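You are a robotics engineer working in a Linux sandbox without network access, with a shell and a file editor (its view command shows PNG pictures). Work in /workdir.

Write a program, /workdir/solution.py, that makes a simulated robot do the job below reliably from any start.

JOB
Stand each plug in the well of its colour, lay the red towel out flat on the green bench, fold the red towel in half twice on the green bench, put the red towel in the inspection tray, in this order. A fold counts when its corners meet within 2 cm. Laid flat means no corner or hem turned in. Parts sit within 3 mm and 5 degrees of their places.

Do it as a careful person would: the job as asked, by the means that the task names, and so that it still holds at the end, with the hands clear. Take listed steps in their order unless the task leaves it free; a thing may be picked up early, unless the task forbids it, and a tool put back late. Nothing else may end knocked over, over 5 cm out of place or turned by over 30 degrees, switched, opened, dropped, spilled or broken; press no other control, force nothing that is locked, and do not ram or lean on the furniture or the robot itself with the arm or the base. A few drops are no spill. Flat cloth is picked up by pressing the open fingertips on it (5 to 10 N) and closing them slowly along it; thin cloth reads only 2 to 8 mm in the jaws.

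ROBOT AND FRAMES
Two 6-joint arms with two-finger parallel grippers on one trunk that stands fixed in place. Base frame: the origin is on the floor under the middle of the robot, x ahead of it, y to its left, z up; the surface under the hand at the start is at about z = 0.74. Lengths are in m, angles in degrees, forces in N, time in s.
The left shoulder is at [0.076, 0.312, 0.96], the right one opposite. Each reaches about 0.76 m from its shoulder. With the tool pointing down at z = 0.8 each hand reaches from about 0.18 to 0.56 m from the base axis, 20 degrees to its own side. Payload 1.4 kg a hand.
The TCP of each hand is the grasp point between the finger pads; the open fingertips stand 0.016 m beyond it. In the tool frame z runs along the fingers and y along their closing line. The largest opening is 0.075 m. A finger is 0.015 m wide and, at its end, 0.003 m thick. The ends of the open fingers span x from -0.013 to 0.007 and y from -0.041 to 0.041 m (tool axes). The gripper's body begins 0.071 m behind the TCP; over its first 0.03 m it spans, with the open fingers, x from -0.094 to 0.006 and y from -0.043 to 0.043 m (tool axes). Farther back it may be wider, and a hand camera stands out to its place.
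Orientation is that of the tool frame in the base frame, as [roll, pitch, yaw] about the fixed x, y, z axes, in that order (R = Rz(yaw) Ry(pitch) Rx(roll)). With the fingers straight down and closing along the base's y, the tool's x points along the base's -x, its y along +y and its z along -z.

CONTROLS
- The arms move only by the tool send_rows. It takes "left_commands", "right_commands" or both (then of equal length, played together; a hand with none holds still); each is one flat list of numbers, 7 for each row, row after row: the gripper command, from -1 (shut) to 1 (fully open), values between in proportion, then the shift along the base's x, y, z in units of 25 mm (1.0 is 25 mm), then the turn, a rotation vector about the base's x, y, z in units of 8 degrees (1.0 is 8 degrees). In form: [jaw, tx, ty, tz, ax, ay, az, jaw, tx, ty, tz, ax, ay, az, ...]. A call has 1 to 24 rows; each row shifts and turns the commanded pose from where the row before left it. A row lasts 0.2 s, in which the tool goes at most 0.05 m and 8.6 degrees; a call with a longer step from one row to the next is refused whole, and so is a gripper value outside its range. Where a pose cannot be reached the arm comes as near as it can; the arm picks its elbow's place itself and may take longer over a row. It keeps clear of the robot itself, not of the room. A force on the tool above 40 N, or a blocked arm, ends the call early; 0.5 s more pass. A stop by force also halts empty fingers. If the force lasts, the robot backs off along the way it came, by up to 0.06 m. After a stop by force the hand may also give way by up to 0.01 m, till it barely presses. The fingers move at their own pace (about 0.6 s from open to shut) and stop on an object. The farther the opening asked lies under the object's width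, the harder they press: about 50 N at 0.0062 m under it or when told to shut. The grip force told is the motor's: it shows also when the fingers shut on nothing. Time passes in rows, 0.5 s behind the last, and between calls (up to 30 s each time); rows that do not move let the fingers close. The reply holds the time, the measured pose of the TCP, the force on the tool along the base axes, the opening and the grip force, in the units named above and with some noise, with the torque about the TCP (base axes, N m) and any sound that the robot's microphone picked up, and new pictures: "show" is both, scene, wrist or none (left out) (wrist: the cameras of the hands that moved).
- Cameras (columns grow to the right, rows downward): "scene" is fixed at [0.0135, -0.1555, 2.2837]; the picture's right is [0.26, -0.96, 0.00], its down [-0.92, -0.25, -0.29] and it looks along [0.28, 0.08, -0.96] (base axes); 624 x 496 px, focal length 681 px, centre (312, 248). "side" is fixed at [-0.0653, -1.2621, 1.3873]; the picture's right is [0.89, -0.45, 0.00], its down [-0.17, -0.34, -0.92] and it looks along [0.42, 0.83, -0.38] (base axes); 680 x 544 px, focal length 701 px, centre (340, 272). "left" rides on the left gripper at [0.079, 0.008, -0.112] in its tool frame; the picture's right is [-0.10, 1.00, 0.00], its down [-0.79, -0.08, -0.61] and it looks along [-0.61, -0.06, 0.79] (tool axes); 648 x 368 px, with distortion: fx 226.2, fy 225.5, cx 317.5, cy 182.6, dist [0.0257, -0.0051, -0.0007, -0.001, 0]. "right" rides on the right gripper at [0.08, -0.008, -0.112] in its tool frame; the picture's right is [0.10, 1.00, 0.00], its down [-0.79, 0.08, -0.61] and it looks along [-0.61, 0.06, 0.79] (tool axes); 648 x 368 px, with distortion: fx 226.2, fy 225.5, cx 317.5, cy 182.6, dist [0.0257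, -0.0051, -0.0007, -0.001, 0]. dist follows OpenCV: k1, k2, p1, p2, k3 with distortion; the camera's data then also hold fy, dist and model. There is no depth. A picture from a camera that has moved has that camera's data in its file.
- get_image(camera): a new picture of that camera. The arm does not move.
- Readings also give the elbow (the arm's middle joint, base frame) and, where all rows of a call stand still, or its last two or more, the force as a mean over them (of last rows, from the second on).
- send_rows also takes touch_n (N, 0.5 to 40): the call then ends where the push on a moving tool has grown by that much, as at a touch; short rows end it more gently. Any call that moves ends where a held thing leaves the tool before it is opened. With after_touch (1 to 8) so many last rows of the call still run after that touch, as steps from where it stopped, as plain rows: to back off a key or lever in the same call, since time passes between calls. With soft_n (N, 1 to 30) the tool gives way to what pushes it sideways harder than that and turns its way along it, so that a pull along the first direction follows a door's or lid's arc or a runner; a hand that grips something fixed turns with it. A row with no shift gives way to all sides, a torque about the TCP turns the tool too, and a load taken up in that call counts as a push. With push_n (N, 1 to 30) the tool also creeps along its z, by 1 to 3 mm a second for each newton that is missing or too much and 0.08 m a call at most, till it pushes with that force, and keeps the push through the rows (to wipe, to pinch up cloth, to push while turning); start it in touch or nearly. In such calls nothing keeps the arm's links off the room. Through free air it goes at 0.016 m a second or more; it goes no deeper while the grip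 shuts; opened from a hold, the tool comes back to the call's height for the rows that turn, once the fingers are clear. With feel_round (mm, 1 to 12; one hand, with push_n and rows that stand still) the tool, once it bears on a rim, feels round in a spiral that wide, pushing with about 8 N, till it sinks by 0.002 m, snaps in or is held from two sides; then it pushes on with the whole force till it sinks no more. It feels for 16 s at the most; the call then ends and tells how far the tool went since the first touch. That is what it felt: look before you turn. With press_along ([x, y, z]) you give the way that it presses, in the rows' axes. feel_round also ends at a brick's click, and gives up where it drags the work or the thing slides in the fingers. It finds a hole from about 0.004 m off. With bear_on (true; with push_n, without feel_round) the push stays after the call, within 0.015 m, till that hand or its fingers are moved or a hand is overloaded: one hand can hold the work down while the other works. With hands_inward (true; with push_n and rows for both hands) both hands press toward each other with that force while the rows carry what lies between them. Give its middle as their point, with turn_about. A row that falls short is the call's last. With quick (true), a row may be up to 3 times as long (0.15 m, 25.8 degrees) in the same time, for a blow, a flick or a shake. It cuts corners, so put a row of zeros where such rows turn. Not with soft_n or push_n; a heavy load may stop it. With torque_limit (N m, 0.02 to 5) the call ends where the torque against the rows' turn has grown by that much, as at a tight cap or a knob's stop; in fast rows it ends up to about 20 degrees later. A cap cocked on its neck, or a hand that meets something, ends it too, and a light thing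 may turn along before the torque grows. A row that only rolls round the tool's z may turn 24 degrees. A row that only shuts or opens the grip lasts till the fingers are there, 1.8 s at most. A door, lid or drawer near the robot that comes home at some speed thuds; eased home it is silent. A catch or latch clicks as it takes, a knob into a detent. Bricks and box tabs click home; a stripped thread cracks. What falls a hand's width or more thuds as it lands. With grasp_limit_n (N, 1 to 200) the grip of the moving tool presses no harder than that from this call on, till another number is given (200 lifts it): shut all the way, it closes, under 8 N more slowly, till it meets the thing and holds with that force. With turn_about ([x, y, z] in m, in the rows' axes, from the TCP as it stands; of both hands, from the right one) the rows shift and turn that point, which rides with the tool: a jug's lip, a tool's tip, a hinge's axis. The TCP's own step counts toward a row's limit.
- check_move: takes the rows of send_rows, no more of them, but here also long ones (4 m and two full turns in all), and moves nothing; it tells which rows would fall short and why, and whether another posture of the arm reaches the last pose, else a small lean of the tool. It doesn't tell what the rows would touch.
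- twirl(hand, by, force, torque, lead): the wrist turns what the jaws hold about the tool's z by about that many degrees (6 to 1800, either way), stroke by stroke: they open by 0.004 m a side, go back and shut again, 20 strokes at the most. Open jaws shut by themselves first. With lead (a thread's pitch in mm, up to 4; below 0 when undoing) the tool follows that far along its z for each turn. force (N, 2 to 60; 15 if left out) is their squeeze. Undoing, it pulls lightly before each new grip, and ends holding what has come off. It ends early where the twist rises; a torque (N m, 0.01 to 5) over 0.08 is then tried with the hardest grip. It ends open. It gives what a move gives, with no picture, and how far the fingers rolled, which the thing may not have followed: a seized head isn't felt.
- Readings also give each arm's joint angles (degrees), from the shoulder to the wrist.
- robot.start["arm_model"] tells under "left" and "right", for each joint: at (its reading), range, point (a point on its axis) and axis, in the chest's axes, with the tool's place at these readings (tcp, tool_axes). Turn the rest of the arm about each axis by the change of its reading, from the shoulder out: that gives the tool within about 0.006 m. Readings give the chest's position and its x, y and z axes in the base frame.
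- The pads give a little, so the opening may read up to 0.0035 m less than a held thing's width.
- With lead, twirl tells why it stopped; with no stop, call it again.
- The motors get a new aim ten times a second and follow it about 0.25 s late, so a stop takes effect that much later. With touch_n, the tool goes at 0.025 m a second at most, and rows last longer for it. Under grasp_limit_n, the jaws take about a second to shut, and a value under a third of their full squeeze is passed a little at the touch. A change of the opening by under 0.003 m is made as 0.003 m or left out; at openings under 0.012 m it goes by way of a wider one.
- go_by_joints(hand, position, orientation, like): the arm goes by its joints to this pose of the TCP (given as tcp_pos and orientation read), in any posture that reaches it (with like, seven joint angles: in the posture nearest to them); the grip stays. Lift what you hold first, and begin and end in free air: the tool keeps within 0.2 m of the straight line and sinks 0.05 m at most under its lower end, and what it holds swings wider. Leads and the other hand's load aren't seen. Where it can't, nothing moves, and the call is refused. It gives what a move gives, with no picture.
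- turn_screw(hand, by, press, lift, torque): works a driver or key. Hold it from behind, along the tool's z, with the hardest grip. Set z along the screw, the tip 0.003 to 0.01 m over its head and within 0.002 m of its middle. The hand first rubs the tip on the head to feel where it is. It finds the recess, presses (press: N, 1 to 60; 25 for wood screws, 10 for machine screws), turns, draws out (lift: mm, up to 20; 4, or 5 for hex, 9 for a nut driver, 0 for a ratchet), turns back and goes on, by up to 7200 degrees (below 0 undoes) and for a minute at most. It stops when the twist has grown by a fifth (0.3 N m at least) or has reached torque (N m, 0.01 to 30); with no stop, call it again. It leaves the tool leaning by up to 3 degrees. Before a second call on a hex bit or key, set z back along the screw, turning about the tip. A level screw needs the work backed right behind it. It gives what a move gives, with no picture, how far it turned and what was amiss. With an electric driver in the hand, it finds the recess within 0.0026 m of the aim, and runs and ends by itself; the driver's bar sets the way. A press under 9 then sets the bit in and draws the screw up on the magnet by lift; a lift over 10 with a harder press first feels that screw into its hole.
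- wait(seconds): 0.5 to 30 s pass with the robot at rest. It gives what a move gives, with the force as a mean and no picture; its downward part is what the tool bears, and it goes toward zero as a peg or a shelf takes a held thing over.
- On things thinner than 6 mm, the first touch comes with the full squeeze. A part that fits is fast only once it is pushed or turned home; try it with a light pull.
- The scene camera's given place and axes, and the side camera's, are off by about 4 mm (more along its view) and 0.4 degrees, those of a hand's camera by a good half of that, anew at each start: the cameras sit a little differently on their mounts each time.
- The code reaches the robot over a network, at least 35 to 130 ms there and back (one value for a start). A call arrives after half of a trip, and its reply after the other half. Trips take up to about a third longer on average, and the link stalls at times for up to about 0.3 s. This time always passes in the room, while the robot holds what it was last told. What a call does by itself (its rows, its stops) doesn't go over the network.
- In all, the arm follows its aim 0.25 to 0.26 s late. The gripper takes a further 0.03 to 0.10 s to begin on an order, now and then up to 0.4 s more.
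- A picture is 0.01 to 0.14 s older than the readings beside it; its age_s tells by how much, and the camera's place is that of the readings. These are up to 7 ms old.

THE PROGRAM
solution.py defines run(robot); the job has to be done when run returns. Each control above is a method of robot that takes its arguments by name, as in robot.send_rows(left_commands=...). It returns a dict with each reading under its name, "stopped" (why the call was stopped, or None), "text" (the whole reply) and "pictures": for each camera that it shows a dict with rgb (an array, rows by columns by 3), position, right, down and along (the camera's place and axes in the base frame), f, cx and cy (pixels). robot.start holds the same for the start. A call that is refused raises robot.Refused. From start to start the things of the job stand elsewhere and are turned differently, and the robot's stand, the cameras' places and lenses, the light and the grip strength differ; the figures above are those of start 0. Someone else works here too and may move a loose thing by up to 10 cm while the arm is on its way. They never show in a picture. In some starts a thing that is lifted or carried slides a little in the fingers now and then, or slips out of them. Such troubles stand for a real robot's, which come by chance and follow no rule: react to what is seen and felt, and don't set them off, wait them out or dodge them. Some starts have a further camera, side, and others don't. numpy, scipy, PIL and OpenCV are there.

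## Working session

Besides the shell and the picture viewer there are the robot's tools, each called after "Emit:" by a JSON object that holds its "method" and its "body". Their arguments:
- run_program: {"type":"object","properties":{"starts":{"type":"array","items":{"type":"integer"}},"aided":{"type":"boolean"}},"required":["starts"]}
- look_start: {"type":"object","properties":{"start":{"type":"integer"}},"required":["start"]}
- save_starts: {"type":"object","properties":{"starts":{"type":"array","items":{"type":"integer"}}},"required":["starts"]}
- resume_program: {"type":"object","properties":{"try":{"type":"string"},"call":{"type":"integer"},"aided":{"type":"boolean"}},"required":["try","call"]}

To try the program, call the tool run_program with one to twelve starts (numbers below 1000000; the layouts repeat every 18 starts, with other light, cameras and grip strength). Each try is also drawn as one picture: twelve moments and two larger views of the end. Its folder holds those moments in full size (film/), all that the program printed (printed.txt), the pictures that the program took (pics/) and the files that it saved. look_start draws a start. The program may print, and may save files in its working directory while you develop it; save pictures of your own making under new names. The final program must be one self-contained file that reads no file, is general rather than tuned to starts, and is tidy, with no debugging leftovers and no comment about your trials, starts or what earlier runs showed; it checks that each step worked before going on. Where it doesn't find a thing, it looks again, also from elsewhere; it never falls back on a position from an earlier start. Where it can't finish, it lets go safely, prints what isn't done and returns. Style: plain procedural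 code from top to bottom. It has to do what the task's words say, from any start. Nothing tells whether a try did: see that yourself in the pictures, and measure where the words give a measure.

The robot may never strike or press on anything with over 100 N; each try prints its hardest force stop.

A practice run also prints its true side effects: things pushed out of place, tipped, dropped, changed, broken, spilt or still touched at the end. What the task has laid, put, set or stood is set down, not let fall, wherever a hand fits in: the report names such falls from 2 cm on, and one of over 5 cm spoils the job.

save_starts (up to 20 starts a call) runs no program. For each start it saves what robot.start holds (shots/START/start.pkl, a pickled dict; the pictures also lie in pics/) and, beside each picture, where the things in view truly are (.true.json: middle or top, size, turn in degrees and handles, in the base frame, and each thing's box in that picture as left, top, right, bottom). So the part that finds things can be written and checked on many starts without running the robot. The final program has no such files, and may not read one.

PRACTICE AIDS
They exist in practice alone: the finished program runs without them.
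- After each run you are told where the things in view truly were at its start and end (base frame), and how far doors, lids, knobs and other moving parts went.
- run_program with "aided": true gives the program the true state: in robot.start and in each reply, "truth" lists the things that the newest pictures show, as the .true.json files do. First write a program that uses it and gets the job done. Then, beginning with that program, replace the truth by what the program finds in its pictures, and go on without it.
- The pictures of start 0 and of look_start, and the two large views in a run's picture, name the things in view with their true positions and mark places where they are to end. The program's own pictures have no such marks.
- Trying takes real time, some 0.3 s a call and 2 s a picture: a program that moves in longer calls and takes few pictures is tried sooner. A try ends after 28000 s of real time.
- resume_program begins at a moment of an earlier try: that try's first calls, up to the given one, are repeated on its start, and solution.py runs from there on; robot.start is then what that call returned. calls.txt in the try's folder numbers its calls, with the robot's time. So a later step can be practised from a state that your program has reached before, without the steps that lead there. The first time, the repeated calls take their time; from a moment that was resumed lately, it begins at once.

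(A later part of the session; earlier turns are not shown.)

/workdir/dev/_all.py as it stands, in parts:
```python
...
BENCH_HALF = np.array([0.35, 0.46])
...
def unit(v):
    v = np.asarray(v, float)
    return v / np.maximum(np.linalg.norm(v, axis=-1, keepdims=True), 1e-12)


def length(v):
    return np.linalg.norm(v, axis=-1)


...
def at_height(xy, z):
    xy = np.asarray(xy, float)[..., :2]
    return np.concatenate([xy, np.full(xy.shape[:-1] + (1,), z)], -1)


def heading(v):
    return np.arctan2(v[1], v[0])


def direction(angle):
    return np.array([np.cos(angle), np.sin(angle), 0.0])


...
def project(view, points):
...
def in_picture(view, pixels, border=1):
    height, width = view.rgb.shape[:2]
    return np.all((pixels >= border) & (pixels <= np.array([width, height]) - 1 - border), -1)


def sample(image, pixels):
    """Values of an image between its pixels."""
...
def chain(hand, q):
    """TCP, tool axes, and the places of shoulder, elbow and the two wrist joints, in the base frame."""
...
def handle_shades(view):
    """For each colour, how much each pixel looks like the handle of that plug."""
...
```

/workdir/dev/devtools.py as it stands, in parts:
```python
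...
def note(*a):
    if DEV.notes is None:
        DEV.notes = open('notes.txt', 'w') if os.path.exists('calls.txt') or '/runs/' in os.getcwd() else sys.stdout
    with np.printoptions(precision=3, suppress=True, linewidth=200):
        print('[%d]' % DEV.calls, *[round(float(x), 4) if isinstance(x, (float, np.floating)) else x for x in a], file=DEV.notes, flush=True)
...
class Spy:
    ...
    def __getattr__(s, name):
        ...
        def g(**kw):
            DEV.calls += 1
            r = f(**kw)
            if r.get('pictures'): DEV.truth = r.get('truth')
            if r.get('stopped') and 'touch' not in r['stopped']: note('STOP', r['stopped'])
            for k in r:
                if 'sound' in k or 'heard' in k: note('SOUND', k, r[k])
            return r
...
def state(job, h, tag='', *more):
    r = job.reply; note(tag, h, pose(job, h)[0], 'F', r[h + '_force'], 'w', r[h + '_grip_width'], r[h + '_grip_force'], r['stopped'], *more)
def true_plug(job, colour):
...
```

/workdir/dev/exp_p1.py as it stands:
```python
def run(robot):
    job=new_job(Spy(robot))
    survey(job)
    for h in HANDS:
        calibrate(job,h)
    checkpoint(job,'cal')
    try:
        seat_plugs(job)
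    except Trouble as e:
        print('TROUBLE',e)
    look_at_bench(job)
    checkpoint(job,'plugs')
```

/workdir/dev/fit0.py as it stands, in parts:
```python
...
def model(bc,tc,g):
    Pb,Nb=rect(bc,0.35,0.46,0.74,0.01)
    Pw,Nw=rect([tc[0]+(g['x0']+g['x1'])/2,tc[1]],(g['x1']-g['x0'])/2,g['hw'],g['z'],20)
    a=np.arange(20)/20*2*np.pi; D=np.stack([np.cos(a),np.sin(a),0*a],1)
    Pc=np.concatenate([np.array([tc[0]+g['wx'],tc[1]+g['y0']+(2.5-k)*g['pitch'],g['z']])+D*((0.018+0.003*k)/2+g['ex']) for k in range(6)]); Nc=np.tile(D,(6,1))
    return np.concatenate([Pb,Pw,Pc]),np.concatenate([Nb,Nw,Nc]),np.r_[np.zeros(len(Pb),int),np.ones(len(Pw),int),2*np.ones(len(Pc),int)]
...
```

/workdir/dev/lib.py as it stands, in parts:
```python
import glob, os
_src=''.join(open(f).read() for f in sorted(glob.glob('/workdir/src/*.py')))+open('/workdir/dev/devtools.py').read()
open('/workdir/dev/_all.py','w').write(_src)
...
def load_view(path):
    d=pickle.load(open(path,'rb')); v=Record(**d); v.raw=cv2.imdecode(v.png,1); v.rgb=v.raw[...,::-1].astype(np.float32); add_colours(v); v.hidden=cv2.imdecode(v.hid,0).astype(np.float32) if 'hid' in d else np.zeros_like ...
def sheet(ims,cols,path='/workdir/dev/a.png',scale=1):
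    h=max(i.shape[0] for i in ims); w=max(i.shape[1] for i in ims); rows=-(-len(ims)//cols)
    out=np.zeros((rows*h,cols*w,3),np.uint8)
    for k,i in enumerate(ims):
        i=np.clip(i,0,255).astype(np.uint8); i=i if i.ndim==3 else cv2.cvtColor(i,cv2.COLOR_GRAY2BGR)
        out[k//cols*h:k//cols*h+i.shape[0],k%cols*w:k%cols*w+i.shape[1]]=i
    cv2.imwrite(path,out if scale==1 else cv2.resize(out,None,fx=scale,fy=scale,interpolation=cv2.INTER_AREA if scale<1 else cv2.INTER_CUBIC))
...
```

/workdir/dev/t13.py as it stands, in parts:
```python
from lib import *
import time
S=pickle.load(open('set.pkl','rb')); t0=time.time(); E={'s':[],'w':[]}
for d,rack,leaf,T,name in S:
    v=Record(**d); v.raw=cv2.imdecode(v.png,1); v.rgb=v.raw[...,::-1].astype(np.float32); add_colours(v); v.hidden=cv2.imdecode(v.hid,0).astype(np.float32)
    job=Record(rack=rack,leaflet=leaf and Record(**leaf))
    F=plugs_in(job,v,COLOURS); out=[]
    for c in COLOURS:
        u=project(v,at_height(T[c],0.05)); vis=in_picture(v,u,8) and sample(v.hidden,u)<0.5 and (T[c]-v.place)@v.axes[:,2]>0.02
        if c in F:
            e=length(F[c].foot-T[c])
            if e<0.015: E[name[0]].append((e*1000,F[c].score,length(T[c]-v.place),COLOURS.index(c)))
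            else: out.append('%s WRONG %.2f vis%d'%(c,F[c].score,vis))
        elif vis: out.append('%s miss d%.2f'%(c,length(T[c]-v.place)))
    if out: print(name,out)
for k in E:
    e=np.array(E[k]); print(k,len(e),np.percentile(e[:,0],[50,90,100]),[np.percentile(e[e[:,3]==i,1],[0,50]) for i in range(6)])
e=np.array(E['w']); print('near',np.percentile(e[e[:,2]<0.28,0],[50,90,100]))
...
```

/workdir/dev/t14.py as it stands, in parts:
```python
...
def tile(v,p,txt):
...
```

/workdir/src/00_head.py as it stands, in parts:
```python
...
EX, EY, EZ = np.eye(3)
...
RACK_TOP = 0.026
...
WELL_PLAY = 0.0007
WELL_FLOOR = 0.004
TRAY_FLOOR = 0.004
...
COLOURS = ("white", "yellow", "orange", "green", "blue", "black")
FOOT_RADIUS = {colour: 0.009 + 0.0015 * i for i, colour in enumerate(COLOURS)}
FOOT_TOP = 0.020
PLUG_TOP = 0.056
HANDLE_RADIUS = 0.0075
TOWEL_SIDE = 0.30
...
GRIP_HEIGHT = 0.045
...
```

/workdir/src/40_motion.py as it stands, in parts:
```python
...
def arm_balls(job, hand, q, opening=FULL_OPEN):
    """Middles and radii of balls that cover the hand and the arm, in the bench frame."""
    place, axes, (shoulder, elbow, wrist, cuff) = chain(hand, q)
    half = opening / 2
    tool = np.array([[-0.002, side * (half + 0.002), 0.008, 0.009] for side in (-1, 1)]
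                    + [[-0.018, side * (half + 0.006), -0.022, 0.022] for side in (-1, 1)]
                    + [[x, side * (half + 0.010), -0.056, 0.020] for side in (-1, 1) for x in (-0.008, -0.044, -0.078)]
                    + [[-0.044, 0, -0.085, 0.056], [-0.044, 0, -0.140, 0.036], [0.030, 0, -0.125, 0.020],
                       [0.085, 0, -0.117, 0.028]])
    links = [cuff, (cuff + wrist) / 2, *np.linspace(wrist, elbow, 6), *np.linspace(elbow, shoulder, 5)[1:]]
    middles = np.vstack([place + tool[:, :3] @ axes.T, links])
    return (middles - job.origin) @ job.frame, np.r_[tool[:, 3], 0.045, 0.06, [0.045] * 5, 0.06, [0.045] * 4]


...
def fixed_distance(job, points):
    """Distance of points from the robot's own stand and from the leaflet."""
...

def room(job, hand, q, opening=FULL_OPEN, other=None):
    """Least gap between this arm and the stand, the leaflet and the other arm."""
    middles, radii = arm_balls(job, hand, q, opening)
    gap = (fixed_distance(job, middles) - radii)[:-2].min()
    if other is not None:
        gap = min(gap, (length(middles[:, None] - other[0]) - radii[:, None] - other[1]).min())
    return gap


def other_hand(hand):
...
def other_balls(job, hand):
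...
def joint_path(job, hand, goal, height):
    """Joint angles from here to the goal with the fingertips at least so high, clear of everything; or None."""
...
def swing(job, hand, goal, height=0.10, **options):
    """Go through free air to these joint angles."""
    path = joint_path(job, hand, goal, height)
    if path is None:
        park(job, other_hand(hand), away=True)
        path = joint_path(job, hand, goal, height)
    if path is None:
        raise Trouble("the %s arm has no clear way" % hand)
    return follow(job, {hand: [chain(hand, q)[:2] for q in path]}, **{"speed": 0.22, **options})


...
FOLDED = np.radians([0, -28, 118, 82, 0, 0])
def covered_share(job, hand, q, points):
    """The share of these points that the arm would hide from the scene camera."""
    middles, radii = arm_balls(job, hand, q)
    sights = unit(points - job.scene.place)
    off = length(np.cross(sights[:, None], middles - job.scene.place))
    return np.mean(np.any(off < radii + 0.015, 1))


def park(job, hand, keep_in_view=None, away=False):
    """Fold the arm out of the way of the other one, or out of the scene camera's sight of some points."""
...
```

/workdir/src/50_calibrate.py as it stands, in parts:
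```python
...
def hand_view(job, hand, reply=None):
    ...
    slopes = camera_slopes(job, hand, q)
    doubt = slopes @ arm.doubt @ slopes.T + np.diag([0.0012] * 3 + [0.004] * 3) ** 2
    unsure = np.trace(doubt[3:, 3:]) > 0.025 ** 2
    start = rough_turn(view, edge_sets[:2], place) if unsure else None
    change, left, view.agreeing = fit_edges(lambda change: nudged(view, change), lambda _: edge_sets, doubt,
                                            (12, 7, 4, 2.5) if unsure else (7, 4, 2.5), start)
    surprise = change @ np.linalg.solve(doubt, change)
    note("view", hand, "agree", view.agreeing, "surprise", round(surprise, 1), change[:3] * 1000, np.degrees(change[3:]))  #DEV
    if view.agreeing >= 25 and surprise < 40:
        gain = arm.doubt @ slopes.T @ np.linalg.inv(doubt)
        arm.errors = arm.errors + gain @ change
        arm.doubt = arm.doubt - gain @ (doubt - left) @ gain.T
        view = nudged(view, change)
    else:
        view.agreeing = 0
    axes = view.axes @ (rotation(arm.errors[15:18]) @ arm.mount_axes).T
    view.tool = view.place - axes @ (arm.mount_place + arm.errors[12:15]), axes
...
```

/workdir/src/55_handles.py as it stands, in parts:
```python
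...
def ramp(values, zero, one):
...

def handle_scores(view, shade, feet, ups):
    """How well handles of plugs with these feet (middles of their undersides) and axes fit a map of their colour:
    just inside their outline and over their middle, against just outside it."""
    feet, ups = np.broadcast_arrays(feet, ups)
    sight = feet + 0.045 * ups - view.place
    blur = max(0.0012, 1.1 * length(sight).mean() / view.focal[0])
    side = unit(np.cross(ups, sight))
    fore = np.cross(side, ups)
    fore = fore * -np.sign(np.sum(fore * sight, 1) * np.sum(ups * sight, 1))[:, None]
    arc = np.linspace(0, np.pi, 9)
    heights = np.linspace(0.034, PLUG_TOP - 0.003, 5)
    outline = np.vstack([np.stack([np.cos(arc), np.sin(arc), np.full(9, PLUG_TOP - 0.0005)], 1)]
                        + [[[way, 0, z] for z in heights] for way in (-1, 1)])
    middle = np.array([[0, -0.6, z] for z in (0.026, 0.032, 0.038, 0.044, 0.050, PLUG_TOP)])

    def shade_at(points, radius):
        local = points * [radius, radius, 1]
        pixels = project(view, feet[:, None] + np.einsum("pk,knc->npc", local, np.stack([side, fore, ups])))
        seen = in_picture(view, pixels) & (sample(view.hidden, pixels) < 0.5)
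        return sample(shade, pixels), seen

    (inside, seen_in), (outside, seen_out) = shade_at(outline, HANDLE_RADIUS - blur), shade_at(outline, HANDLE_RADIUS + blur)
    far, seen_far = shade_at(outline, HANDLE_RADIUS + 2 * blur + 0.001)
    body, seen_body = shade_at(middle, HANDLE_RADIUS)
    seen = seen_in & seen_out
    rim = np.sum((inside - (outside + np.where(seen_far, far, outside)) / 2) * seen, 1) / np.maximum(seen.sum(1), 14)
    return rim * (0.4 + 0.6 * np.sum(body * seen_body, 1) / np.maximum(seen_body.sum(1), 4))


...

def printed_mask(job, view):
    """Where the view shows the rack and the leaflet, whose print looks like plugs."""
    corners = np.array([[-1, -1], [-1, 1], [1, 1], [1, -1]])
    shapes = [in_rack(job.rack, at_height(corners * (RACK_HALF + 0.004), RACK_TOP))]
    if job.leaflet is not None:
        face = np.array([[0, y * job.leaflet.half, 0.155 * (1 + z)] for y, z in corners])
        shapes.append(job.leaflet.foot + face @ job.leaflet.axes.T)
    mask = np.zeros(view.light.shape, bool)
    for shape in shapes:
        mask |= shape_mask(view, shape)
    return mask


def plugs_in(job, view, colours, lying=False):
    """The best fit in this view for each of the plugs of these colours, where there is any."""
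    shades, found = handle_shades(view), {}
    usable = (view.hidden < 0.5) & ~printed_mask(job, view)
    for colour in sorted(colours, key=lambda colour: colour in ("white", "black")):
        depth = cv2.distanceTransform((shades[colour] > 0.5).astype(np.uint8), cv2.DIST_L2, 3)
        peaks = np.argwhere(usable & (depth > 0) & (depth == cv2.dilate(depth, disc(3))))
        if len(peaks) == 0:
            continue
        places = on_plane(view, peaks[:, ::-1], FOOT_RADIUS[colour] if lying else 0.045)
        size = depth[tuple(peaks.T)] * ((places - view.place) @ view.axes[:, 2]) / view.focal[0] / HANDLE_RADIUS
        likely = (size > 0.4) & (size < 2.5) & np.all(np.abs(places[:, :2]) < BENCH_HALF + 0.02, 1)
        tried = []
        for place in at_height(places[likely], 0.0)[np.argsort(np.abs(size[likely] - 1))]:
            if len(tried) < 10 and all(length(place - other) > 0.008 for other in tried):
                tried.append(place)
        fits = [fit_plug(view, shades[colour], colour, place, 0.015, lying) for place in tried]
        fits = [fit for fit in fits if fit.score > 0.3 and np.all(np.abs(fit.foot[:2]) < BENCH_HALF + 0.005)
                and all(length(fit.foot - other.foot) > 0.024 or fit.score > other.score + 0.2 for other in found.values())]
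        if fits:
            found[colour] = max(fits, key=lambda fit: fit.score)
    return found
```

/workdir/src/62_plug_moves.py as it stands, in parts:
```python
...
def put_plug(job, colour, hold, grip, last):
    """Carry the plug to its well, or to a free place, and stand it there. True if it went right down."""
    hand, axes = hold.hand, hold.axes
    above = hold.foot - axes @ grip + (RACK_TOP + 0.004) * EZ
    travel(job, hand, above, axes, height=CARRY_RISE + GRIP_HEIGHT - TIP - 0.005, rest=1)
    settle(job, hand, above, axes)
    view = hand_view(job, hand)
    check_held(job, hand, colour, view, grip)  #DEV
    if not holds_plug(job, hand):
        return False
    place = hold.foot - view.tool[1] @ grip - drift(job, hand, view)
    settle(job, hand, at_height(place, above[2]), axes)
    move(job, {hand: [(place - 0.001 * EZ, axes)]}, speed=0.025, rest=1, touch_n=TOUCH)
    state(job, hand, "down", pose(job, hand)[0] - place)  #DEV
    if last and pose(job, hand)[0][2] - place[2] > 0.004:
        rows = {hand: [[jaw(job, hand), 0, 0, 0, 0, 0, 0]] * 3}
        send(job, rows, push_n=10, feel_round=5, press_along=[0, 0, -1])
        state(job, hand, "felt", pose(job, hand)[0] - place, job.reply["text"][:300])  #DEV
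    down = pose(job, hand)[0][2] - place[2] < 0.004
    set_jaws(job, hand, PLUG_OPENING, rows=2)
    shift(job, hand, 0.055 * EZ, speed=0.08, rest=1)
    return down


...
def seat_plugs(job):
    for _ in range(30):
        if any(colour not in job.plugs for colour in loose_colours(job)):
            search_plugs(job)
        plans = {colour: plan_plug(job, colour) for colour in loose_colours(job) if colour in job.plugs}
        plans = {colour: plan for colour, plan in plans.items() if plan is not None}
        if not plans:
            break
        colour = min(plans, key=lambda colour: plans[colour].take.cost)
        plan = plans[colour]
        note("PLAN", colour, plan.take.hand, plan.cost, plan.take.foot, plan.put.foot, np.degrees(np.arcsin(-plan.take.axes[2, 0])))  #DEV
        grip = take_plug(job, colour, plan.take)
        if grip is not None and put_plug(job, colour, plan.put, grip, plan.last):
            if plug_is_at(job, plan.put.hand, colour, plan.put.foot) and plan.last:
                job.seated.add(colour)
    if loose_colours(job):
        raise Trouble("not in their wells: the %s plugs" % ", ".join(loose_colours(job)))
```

View /workdir/dev/a.png

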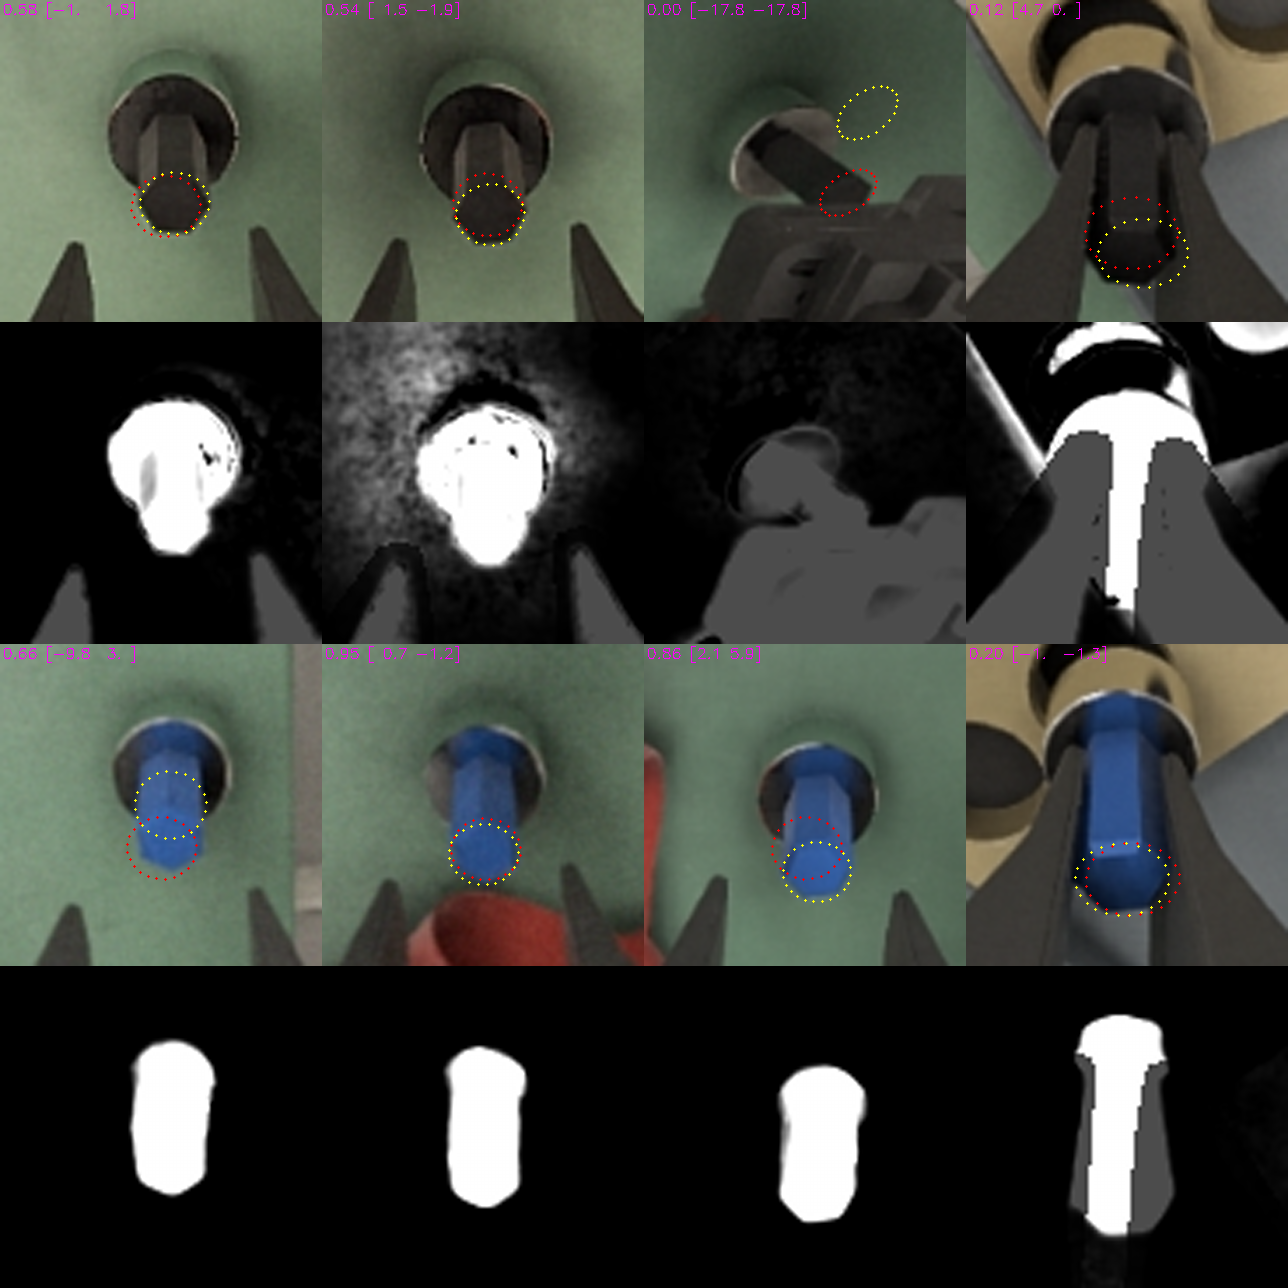

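```bash
cd /workdir; python3 - <<'E'
s=open('src/55_handles.py').read()
old=s[s.index("def handle_scores"):s.index("def printed_mask")]
new='''def handle_scores(view, shade, colour, feet, ups, blur):
    """How well plugs with these feet (middles of their undersides) and axes fit a map of their colour: just inside the
    handle's outline and over its middle, against just outside it. The steel foot is a mirror and counts little."""
    sight = feet + GRIP_HEIGHT * ups - view.place
    blur = max(blur, 0.0012, 1.1 * length(sight).mean() / view.focal[0])
    side = unit(np.cross(ups, sight))
    fore = np.cross(side, ups)
    fore = fore * -np.sign(np.sum(fore * sight, 1) * np.sum(ups * sight, 1))[:, None]
    arc = np.linspace(0, np.pi, 11)
    outline = np.vstack([np.stack([np.cos(arc), np.sin(arc), np.full(11, PLUG_TOP - 0.0005)], 1)]
                        + [[[way, 0, z] for z in np.linspace(0.034, PLUG_TOP - 0.003, 5)] for way in (-1, 1)])
    middle = np.array([[0, -0.6, z] for z in np.linspace(0.026, PLUG_TOP, 6)])

    def shade_at(shape, radius):
        points = feet[:, None] + np.einsum("pk,knc->npc", shape * [radius, radius, 1], np.stack([side, fore, ups]))
        pixels = project(view, points)
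        return sample(shade, pixels), in_picture(view, pixels) & (sample(view.hidden, pixels) < 0.5), points

    inside, seen_in, _ = shade_at(outline, HANDLE_RADIUS - blur)
    outside, seen_out, points = shade_at(outline, HANDLE_RADIUS + blur)
    far, seen_far, _ = shade_at(outline, HANDLE_RADIUS + 2 * blur + 0.001)
    body, seen_body, _ = shade_at(middle, HANDLE_RADIUS)
    off_foot = length(np.cross(unit(points - view.place), (feet + FOOT_TOP * ups - view.place)[:, None]))
    weight = 0.2 + 0.8 * ramp(off_foot - FOOT_RADIUS[colour], -0.003, 0.001)
    seen = weight * (seen_in & seen_out)
    rim = np.sum((inside - (outside + np.where(seen_far, far, outside)) / 2) * seen, 1)
    rim /= np.maximum(seen.sum(1), 0.65 * weight.sum(1))
    return rim * (0.3 + 0.7 * np.sum(body * seen_body, 1) / np.maximum(seen_body.sum(1), 4))


def fit_plug(view, shade, colour, near, span, lying=False):
    """The best fit of a standing or a lying plug whose handle is within span of a place: score, foot and axis."""
    grid = at_height(np.stack(np.meshgrid(*[np.arange(-4, 5) / 4] * 2), -1).reshape(-1, 2), 0.0)
    turns = np.radians(np.arange(0, 360, 20) if lying else [0.0])
    while True:
        ups = np.repeat([direction(turn) if lying else EZ for turn in turns], len(grid), 0)
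        middles = np.tile(near + span * grid, (len(turns), 1))
        feet = middles + FOOT_RADIUS[colour] * EZ - GRIP_HEIGHT * ups if lying else middles
        scores = handle_scores(view, shade, colour, feet, ups, span / 5)
        best = np.argmax(scores - 0.001 * length(middles - near) / span)
        if span < 0.001:
            return Record(score=scores[best], foot=feet[best], up=ups[best], lying=lying)
        near, span = middles[best], span / 3
        turns = heading(ups[best]) + np.array([-1, -0.5, 0, 0.5, 1]) * 50 * span if lying else turns


'''
s=s.replace(old,new); open('src/55_handles.py','w').write(s)
s=open('src/00_head.py').read()
s=s.replace("WELL_FLOOR = 0.004","WELL_FLOOR = 0.008").replace("HANDLE_RADIUS = 0.0075","HANDLE_RADIUS = 0.0072"); open('src/00_head.py','w').write(s)
s=open('src/40_motion.py').read()
s=s.replace('''    path = joint_path(job, hand, goal, height)
    if path is None:
        park(job, other_hand(hand), away=True)
''','''    path = joint_path(job, hand, goal, height)
    if path is None or min(arm_gap(arm_balls(job, hand, q), other_balls(job, hand)) for q in path) < 0.05:
        park(job, other_hand(hand), away=True)
''')
s=s.replace('''    middles, radii = arm_balls(job, hand, q, opening)
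    gap = (fixed_distance(job, middles) - radii)[:-2].min()
    if other is not None:
        gap = min(gap, (length(middles[:, None] - other[0]) - radii[:, None] - other[1]).min())
    return gap
''','''    middles, radii = arm_balls(job, hand, q, opening)
    gap = (fixed_distance(job, middles) - radii)[:-2].min()
    return gap if other is None else min(gap, arm_gap((middles, radii), other))
''').replace('''def room(''','''def arm_gap(balls, others):
    return (length(balls[0][:, None] - others[0]) - balls[1][:, None] - others[1]).min()


def room(''')
open('src/40_motion.py','w').write(s)
s=open('src/50_calibrate.py').read()
s=s.replace("view.agreeing >= 25 and","view.agreeing >= 15 and"); open('src/50_calibrate.py','w').write(s)
s=open('src/62_plug_moves.py').read()
s=s.replace("(RACK_TOP + 0.004) * EZ","(RACK_TOP - WELL_FLOOR + 0.008) * EZ").replace(', job.reply["text"][:300])',', job.reply["text"][-200:])').replace("range(30)","range(20)")
open('src/62_plug_moves.py','w').write(s)
s=open('dev/devtools.py').read()
s=s.replace("r[h + '_grip_force'], r['stopped'], *more)","r[h + '_grip_force'], (r['stopped'] or '')[:16], *more)").replace("note('STOP', r['stopped'])","note('STOP', r['stopped'][:110])")
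open('dev/devtools.py','w').write(s)
E
cd dev; python3 t13.py | tail -4;  python3 t17.py 005_start0:11:black 005_start0:13:black 005_start5:11:blue 005_start5:14:blue; python3 - <<'E'
from lib import *
for n,c in ((11,'black'),(13,'black')):
    v=load_view(glob.glob(f'../runs/005_start0/v/{n:03d}_*')[0]); print({k:(round(float(f.score),2),f.foot) for k,f in plugs_in(v.job,v,COLOURS).items()})
v=load_view('../runs/005_start0/v/008_scene.pkl'); print({k:(round(float(f.score),2),f.foot) for k,f in plugs_in(v.job,v,COLOURS).items()})
E
./build.sh exp_p1.py
```

```text
s 95 [1.968 3.444 4.584] [array([0.647, 0.892]), array([0.598, 0.955]), array([0.919, 0.977]), array([0.322, 0.948]), array([0.919, 0.944]), array([0.489, 0.794])]
w 203 [ 2.686  9.714 14.495] [array([0.695, 0.928]), array([0.712, 0.969]), array([0.585, 0.973]), array([0.431, 0.956]), array([0.39, 0.95]), array([0.543, 0.886])]
near [ 2.55   9.532 13.053]
0.14728811207939596
{'blue': (0.96, array([-0.139,  0.277,  0.   ])), 'white': (0.69, array([-0.23,  0.34,  0.  ])), 'black': (0.82, array([-0.19 ,  0.397,  0.   ]))}
{'black': (0.69, array([-0.288, -0.001,  0.   ]))}
{'yellow': (0.97, array([0.139, 0.327, 0.   ])), 'orange': (0.98, array([0.042, 0.358, 0.   ])), 'green': (0.95, array([-0.28 ,  0.258,  0.   ])), 'blue': (0.94, array([-0.137,  0.279,  0.   ])), 'white': (0.92, array([-0.228,  0.342,  0.   ]))}
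1293 solution.py
```

```bash
cd /workdir/dev; python3 - <<'E'
from lib import *
v=load_view('../runs/005_start0/v/008_scene.pkl'); sh=handle_shades(v)['black']
im=v.raw.copy(); im[v.hidden>0]=im[v.hidden>0]*0.6+np.array([0,0,100])*0.4
print(vars(fit_plug(v,sh,'black',np.array([-0.189,0.395,0]),0.01)))
u=project(v,[-0.189,0.395,0.04]).astype(int)
z=lambda I:cv2.resize(I[u[1]-20:u[1]+20,u[0]-20:u[0]+20],None,fx=8,fy=8,interpolation=cv2.INTER_NEAREST)
sheet([im,np.hstack([z(v.raw),cv2.cvtColor(z(sh*255).astype(np.uint8),cv2.COLOR_GRAY2BGR)])],2)
E
```

```text
{'score': np.float64(0.8546354232287243), 'foot': array([-0.189,  0.395,  0.   ]), 'up': array([0., 0., 1.]), 'lying': False}
```

View /workdir/dev/a.png

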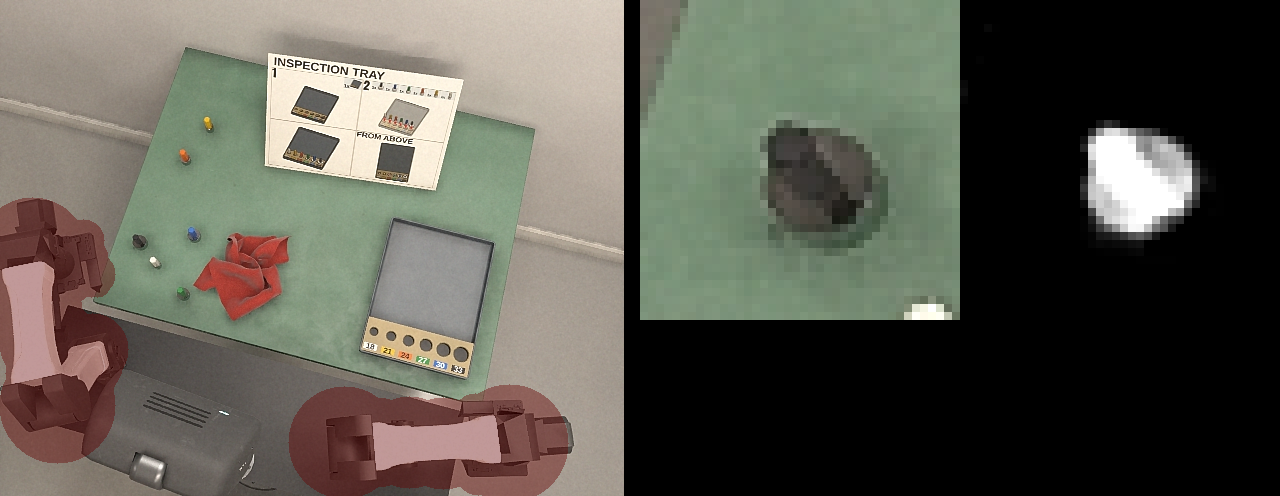

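```bash
cd /workdir; python3 - <<'E'
s=open('src/55_handles.py').read()
old=s[s.index("        likely = (size"):s.index("        fits = [fit for fit in fits")]
new='''        likely = (size > 0.4) & (size < 3) & np.all(np.abs(places[:, :2]) < BENCH_HALF + 0.02, 1)
        places = at_height(places[likely], 0.0)
        places = places[np.unique(np.round(places / 0.008), axis=0, return_index=True)[1]]
        rough = [fit_plug(view, shades[colour], colour, place, 0.016, lying, rough=True).score for place in places]
        fits = [fit_plug(view, shades[colour], colour, place, 0.016, lying) for place in places[np.argsort(rough)[-4:]]]
'''
s=s.replace(old,new).replace("near, span, lying=False):","near, span, lying=False, rough=False):").replace("if span < 0.001:","if rough or span < 0.001:")
open('src/55_handles.py','w').write(s)
s=open('src/40_motion.py').read()
s=s.replace('''    links = [cuff, (cuff + wrist) / 2,''','''    motor = cuff + 0.055 * unit(np.cross(cuff - wrist, np.cross(EZ, direction(q[0]))))
    links = [motor, cuff, (cuff + wrist) / 2,''').replace("np.r_[tool[:, 3], 0.045, 0.06,","np.r_[tool[:, 3], 0.04, 0.045, 0.06,").replace("np.any(off < radii + 0.015, 1)","np.any(off < 1.15 * radii + 0.02, 1)")
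open('src/40_motion.py','w').write(s)
E
cd dev; python3 - <<'E'
from lib import *
p,a,(s,e,w,c)=chain('right',FOLDED); print(c, c + 0.055 * unit(np.cross(c - w, np.cross(EZ, direction(0)))))
E
python3 mkset.py; python3 t13.py | grep -v '^w[039]'; ./build.sh exp_p1.py
```

```text
[ 0.211 -0.3    1.18 ] [ 0.266 -0.3    1.187]
102
scene11 ['green miss d1.54']
scene12 ['black miss d1.32']
scene16 ['blue miss d1.21']
s 105 [2.008 3.563 7.703] [array([0.647, 0.892]), array([0.597, 0.955]), array([0.919, 0.977]), array([0.323, 0.948]), array([0.919, 0.944]), array([0.49 , 0.834])]
w 218 [ 2.558  9.684 14.486] [array([0.693, 0.928]), array([0.711, 0.969]), array([0.585, 0.972]), array([0.432, 0.956]), array([0.384, 0.95 ]), array([0.545, 0.888])]
near [ 1.879  9.385 13.04 ]
0.19670849921656589
1293 solution.py
```

Emit:
{"method": "run_program", "body": {"starts": [0,5,10,12,14,16], "aided": true}}

```text
start 0: the program ran to its end; ended at 423 s after 239 calls; force stops 0; side effects: none; picture: runs/006_start0/film.png
truly, at the start (base frame, m): white setting plug middle [0.318, 0.309, 0.768], turned -30.0 degrees; yellow setting plug middle [0.687, 0.296, 0.768], turned -27.0 degrees; orange setting plug middle [0.59, 0.326, 0.768], turned -151.0 degrees; green setting plug middle [0.267, 0.227, 0.768], turned 3.0 degrees; blue setting plug middle [0.408, 0.246, 0.768], turned -118.0 degrees; black setting plug middle [0.359, 0.365, 0.768], turned 67.0 degrees; red towel middle [0.366, 0.099, 0.758], its own corners [[0.391, 0.105, 0.741], [0.464, 0.021, 0.759], [0.309, 0.124, 0.751], [0.295, 0.215, 0.741]], 23% lying open; green bench top [0.548, -0.03, 0.74], turned -90.0 degrees; inspection tray top [0.447, -0.32, 0.744], turned -90.0 degrees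; inspection tray middle [0.408, -0.32, 0.752], turned -90.0 degrees; inspection leaflet middle [0.744, -0.063, 0.873], turned -84.0 degrees
truly, at the end (base frame, m): white setting plug middle [0.318, 0.309, 0.768], turned -30.0 degrees; yellow setting plug middle [0.687, 0.296, 0.768], turned -27.0 degrees; orange setting plug middle [0.59, 0.326, 0.768], turned -151.0 degrees; green setting plug middle [0.267, 0.227, 0.768], turned 3.0 degrees; blue setting plug middle [0.289, -0.388, 0.792], turned 179.0 degrees; black setting plug middle [0.294, -0.419, 0.776], turned -90.0 degrees; red towel middle [0.366, 0.099, 0.758], its own corners [[0.391, 0.105, 0.741], [0.464, 0.021, 0.759], [0.309, 0.124, 0.751], [0.295, 0.215, 0.741]], 23% lying open; green bench top [0.548, -0.03, 0.74], turned -90.0 degrees; inspection tray top [0.447, -0.32, 0.744], turned -90.0 degrees; inspection tray middle [0.408, -0.32, 0.752], turned -90.0 degrees
TROUBLE not in their wells: the white, yellow, orange, green, blue plugs

start 5: the program ran to its end; ended at 473 s after 244 calls; force stops 0; side effects: none; picture: runs/006_start5/film.png
truly, at the start (base frame, m): white setting plug middle [0.359, 0.187, 0.768], turned -33.0 degrees; yellow setting plug middle [0.316, 0.2, 0.768], turned -112.0 degrees; orange setting plug middle [0.542, 0.149, 0.768], turned 27.0 degrees; green setting plug middle [0.463, 0.13, 0.768], turned -95.0 degrees; blue setting plug middle [0.477, 0.247, 0.768], turned -91.0 degrees; black setting plug middle [0.356, 0.131, 0.768], turned -125.0 degrees; red towel middle [0.462, -0.087, 0.76], its own corners [[0.484, -0.096, 0.741], [0.523, -0.2, 0.755], [0.392, -0.033, 0.741], [0.467, 0.024, 0.741]], 21% lying open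; green bench top [0.598, -0.18, 0.74], turned -90.0 degrees; inspection tray top [0.497, -0.47, 0.744], turned -90.0 degrees; inspection tray middle [0.458, -0.47, 0.752], turned -90.0 degrees
truly, at the end (base frame, m): white setting plug middle [0.359, 0.187, 0.768], turned -33.0 degrees; yellow setting plug middle [0.316, 0.2, 0.768], turned -112.0 degrees; orange setting plug middle [0.542, 0.149, 0.768], turned 27.0 degrees; green setting plug middle [0.463, 0.13, 0.768], turned -95.0 degrees; blue setting plug middle [0.344, -0.528, 0.776], turned 130.0 degrees; black setting plug middle [0.356, 0.131, 0.768], turned -125.0 degrees; red towel middle [0.462, -0.087, 0.76], its own corners [[0.484, -0.096, 0.741], [0.523, -0.2, 0.755], [0.392, -0.033, 0.741], [0.467, 0.024, 0.741]], 21% lying open; green bench top [0.598, -0.18, 0.74], turned -90.0 degrees; inspection tray top [0.497, -0.47, 0.744], turned -90.0 degrees; inspection tray middle [0.458, -0.47, 0.752], turned -90.0 degrees
TROUBLE not in their wells: the white, yellow, orange, green, blue, black plugs

start 10: the program ran to its end; ended at 467 s after 257 calls; force stops 0; side effects: none; picture: runs/006_start10/film.png
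truly, at the start (base frame, m): white setting plug middle [0.574, 0.347, 0.768], turned -68.0 degrees; yellow setting plug middle [0.419, 0.424, 0.768], turned 82.0 degrees; orange setting plug middle [0.477, 0.212, 0.768], turned 174.0 degrees; green setting plug middle [0.651, 0.379, 0.768], turned 84.0 degrees; blue setting plug middle [0.293, 0.341, 0.768], turned -39.0 degrees; black setting plug middle [0.426, 0.375, 0.768], turned -24.0 degrees; red towel middle [0.476, 0.158, 0.761], its own corners [[0.506, 0.166, 0.741], [0.58, 0.09, 0.756], [0.402, 0.168, 0.741], [0.382, 0.271, 0.742]], 24% lying open; green bench top [0.598, 0.02, 0.74], turned -90.0 degrees; inspection tray top [0.497, -0.27, 0.744], turned -90.0 degrees; inspection tray middle [0.458, -0.27, 0.752], turned -90.0 degrees
truly, at the end (base frame, m): white setting plug middle [0.574, 0.347, 0.768], turned -68.0 degrees; yellow setting plug middle [0.419, 0.424, 0.768], turned 82.0 degrees; orange setting plug middle [0.477, 0.212, 0.768], turned 174.0 degrees; green setting plug middle [0.651, 0.379, 0.768], turned 84.0 degrees; blue setting plug middle [0.344, -0.328, 0.776], turned -134.0 degrees; black setting plug middle [0.361, -0.089, 0.756], turned 54.0 degrees; red towel middle [0.476, 0.158, 0.761], its own corners [[0.506, 0.166, 0.741], [0.58, 0.09, 0.756], [0.402, 0.168, 0.741], [0.382, 0.271, 0.742]], 24% lying open; green bench top [0.598, 0.02, 0.74], turned -90.0 degrees; inspection tray top [0.497, -0.27, 0.744], turned -90.0 degrees; inspection tray middle [0.458, -0.27, 0.752], turned -90.0 degrees
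TROUBLE not in their wells: the white, yellow, orange, green, black plugs

start 12: the program ran to its end; ended at 1151 s after 713 calls; force stops 0; side effects: none; picture: runs/006_start12/film.png
truly, at the start (base frame, m): white setting plug middle [0.325, 0.283, 0.768], turned 27.0 degrees; yellow setting plug middle [0.533, 0.31, 0.768], turned 163.0 degrees; orange setting plug middle [0.417, 0.279, 0.768], turned 159.0 degrees; green setting plug middle [0.455, 0.207, 0.768], turned -61.0 degrees; blue setting plug middle [0.681, 0.32, 0.768], turned 149.0 degrees; black setting plug middle [0.411, 0.138, 0.768], turned -64.0 degrees; red towel middle [0.436, 0.061, 0.759], its own corners [[0.485, 0.07, 0.741], [0.518, -0.04, 0.757], [0.371, 0.094, 0.741], [0.415, 0.189, 0.777]], 28% lying open; green bench top [0.598, -0.08, 0.74], turned -90.0 degrees; inspection tray top [0.497, -0.37, 0.744], turned -90.0 degrees; inspection tray middle [0.458, -0.37, 0.752], turned -90.0 degrees
truly, at the end (base frame, m): white setting plug middle [0.344, -0.268, 0.776], turned 0.0 degrees; yellow setting plug middle [0.344, -0.308, 0.776], turned 73.0 degrees; orange setting plug middle [0.344, -0.348, 0.776], turned -29.0 degrees; green setting plug middle [0.344, -0.388, 0.776], turned -150.0 degrees; blue setting plug middle [0.344, -0.428, 0.776], turned 14.0 degrees; black setting plug middle [0.411, 0.138, 0.768], turned -64.0 degrees; red towel middle [0.436, 0.061, 0.759], its own corners [[0.485, 0.07, 0.741], [0.518, -0.04, 0.757], [0.371, 0.094, 0.741], [0.415, 0.189, 0.777]], 28% lying open; green bench top [0.598, -0.08, 0.74], turned -90.0 degrees; inspection tray top [0.497, -0.37, 0.744], turned -90.0 degrees; inspection tray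 middle [0.458, -0.37, 0.752], turned -90.0 degrees
TROUBLE not in their wells: the white, black plugs

start 14: the program ran to its end; ended at 1429 s after 843 calls; force stops 0; side effects: none; picture: runs/006_start14/film.png
truly, at the start (base frame, m): white setting plug middle [0.573, 0.45, 0.768], turned -61.0 degrees; yellow setting plug middle [0.393, 0.391, 0.768], turned 35.0 degrees; orange setting plug middle [0.748, 0.447, 0.768], turned -49.0 degrees; green setting plug middle [0.485, 0.511, 0.768], turned 53.0 degrees; blue setting plug middle [0.414, 0.507, 0.768], turned -133.0 degrees; black setting plug middle [0.387, 0.579, 0.768], turned -151.0 degrees; red towel middle [0.317, 0.253, 0.76], its own corners [[0.342, 0.247, 0.741], [0.431, 0.2, 0.761], [0.242, 0.265, 0.741], [0.265, 0.336, 0.741]], 23% lying open; green bench top [0.548, 0.17, 0.74], turned -90.0 degrees; inspection tray top [0.447, -0.12, 0.744], turned -90.0 degrees; inspection tray middle [0.408, -0.12, 0.752], turned -90.0 degrees
truly, at the end (base frame, m): white setting plug middle [0.294, -0.018, 0.776], turned -135.0 degrees; yellow setting plug middle [0.294, -0.058, 0.776], turned -45.0 degrees; orange setting plug middle [0.799, 0.459, 0.751], turned -78.0 degrees; green setting plug middle [0.294, -0.139, 0.776], turned -40.0 degrees; blue setting plug middle [0.294, -0.178, 0.776], turned 119.0 degrees; black setting plug middle [0.307, -0.221, 0.783], turned 103.0 degrees; red towel middle [0.317, 0.253, 0.76], its own corners [[0.342, 0.247, 0.741], [0.431, 0.2, 0.761], [0.242, 0.265, 0.741], [0.265, 0.336, 0.741]], 23% lying open; green bench top [0.548, 0.17, 0.74], turned -90.0 degrees; inspection tray top [0.447, -0.12, 0.744], turned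 -90.0 degrees; inspection tray middle [0.408, -0.12, 0.752], turned -90.0 degrees
TROUBLE not in their wells: the orange, green, blue, black plugs

start 16: the program ran to its end; ended at 674 s after 399 calls; force stops 0; side effects: none; picture: runs/006_start16/film.png
truly, at the start (base frame, m): white setting plug middle [0.443, 0.177, 0.768], turned -118.0 degrees; yellow setting plug middle [0.634, 0.343, 0.768], turned -143.0 degrees; orange setting plug middle [0.294, 0.206, 0.768], turned -150.0 degrees; green setting plug middle [0.492, 0.247, 0.768], turned -11.0 degrees; blue setting plug middle [0.591, 0.116, 0.768], turned -19.0 degrees; black setting plug middle [0.396, 0.15, 0.768], turned -9.0 degrees; red towel middle [0.476, 0.046, 0.761], its own corners [[0.495, 0.046, 0.741], [0.564, -0.037, 0.762], [0.404, 0.075, 0.741], [0.416, 0.166, 0.763]], 19% lying open; green bench top [0.598, -0.08, 0.74], turned -90.0 degrees; inspection tray top [0.497, -0.37, 0.744], turned -90.0 degrees; inspection tray middle [0.458, -0.37, 0.752], turned -90.0 degrees
truly, at the end (base frame, m): white setting plug middle [0.344, -0.268, 0.776], turned -102.0 degrees; yellow setting plug middle [0.344, -0.307, 0.776], turned 119.0 degrees; orange setting plug middle [0.33, -0.365, 0.792], turned -152.0 degrees; green setting plug middle [0.344, -0.388, 0.776], turned -115.0 degrees; blue setting plug middle [0.344, -0.428, 0.776], turned -137.0 degrees; black setting plug middle [0.344, -0.468, 0.776], turned -120.0 degrees; red towel middle [0.475, 0.046, 0.76], its own corners [[0.495, 0.046, 0.741], [0.564, -0.037, 0.762], [0.404, 0.075, 0.741], [0.397, 0.167, 0.744]], 19% lying open; green bench top [0.598, -0.08, 0.74], turned -90.0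 degrees; inspection tray top [0.497, -0.37, 0.744], turned -90.0 degrees; inspection tray middle [0.458, -0.37, 0.752], turned -90.0 degrees
TROUBLE not in their wells: the white, orange plugs
```

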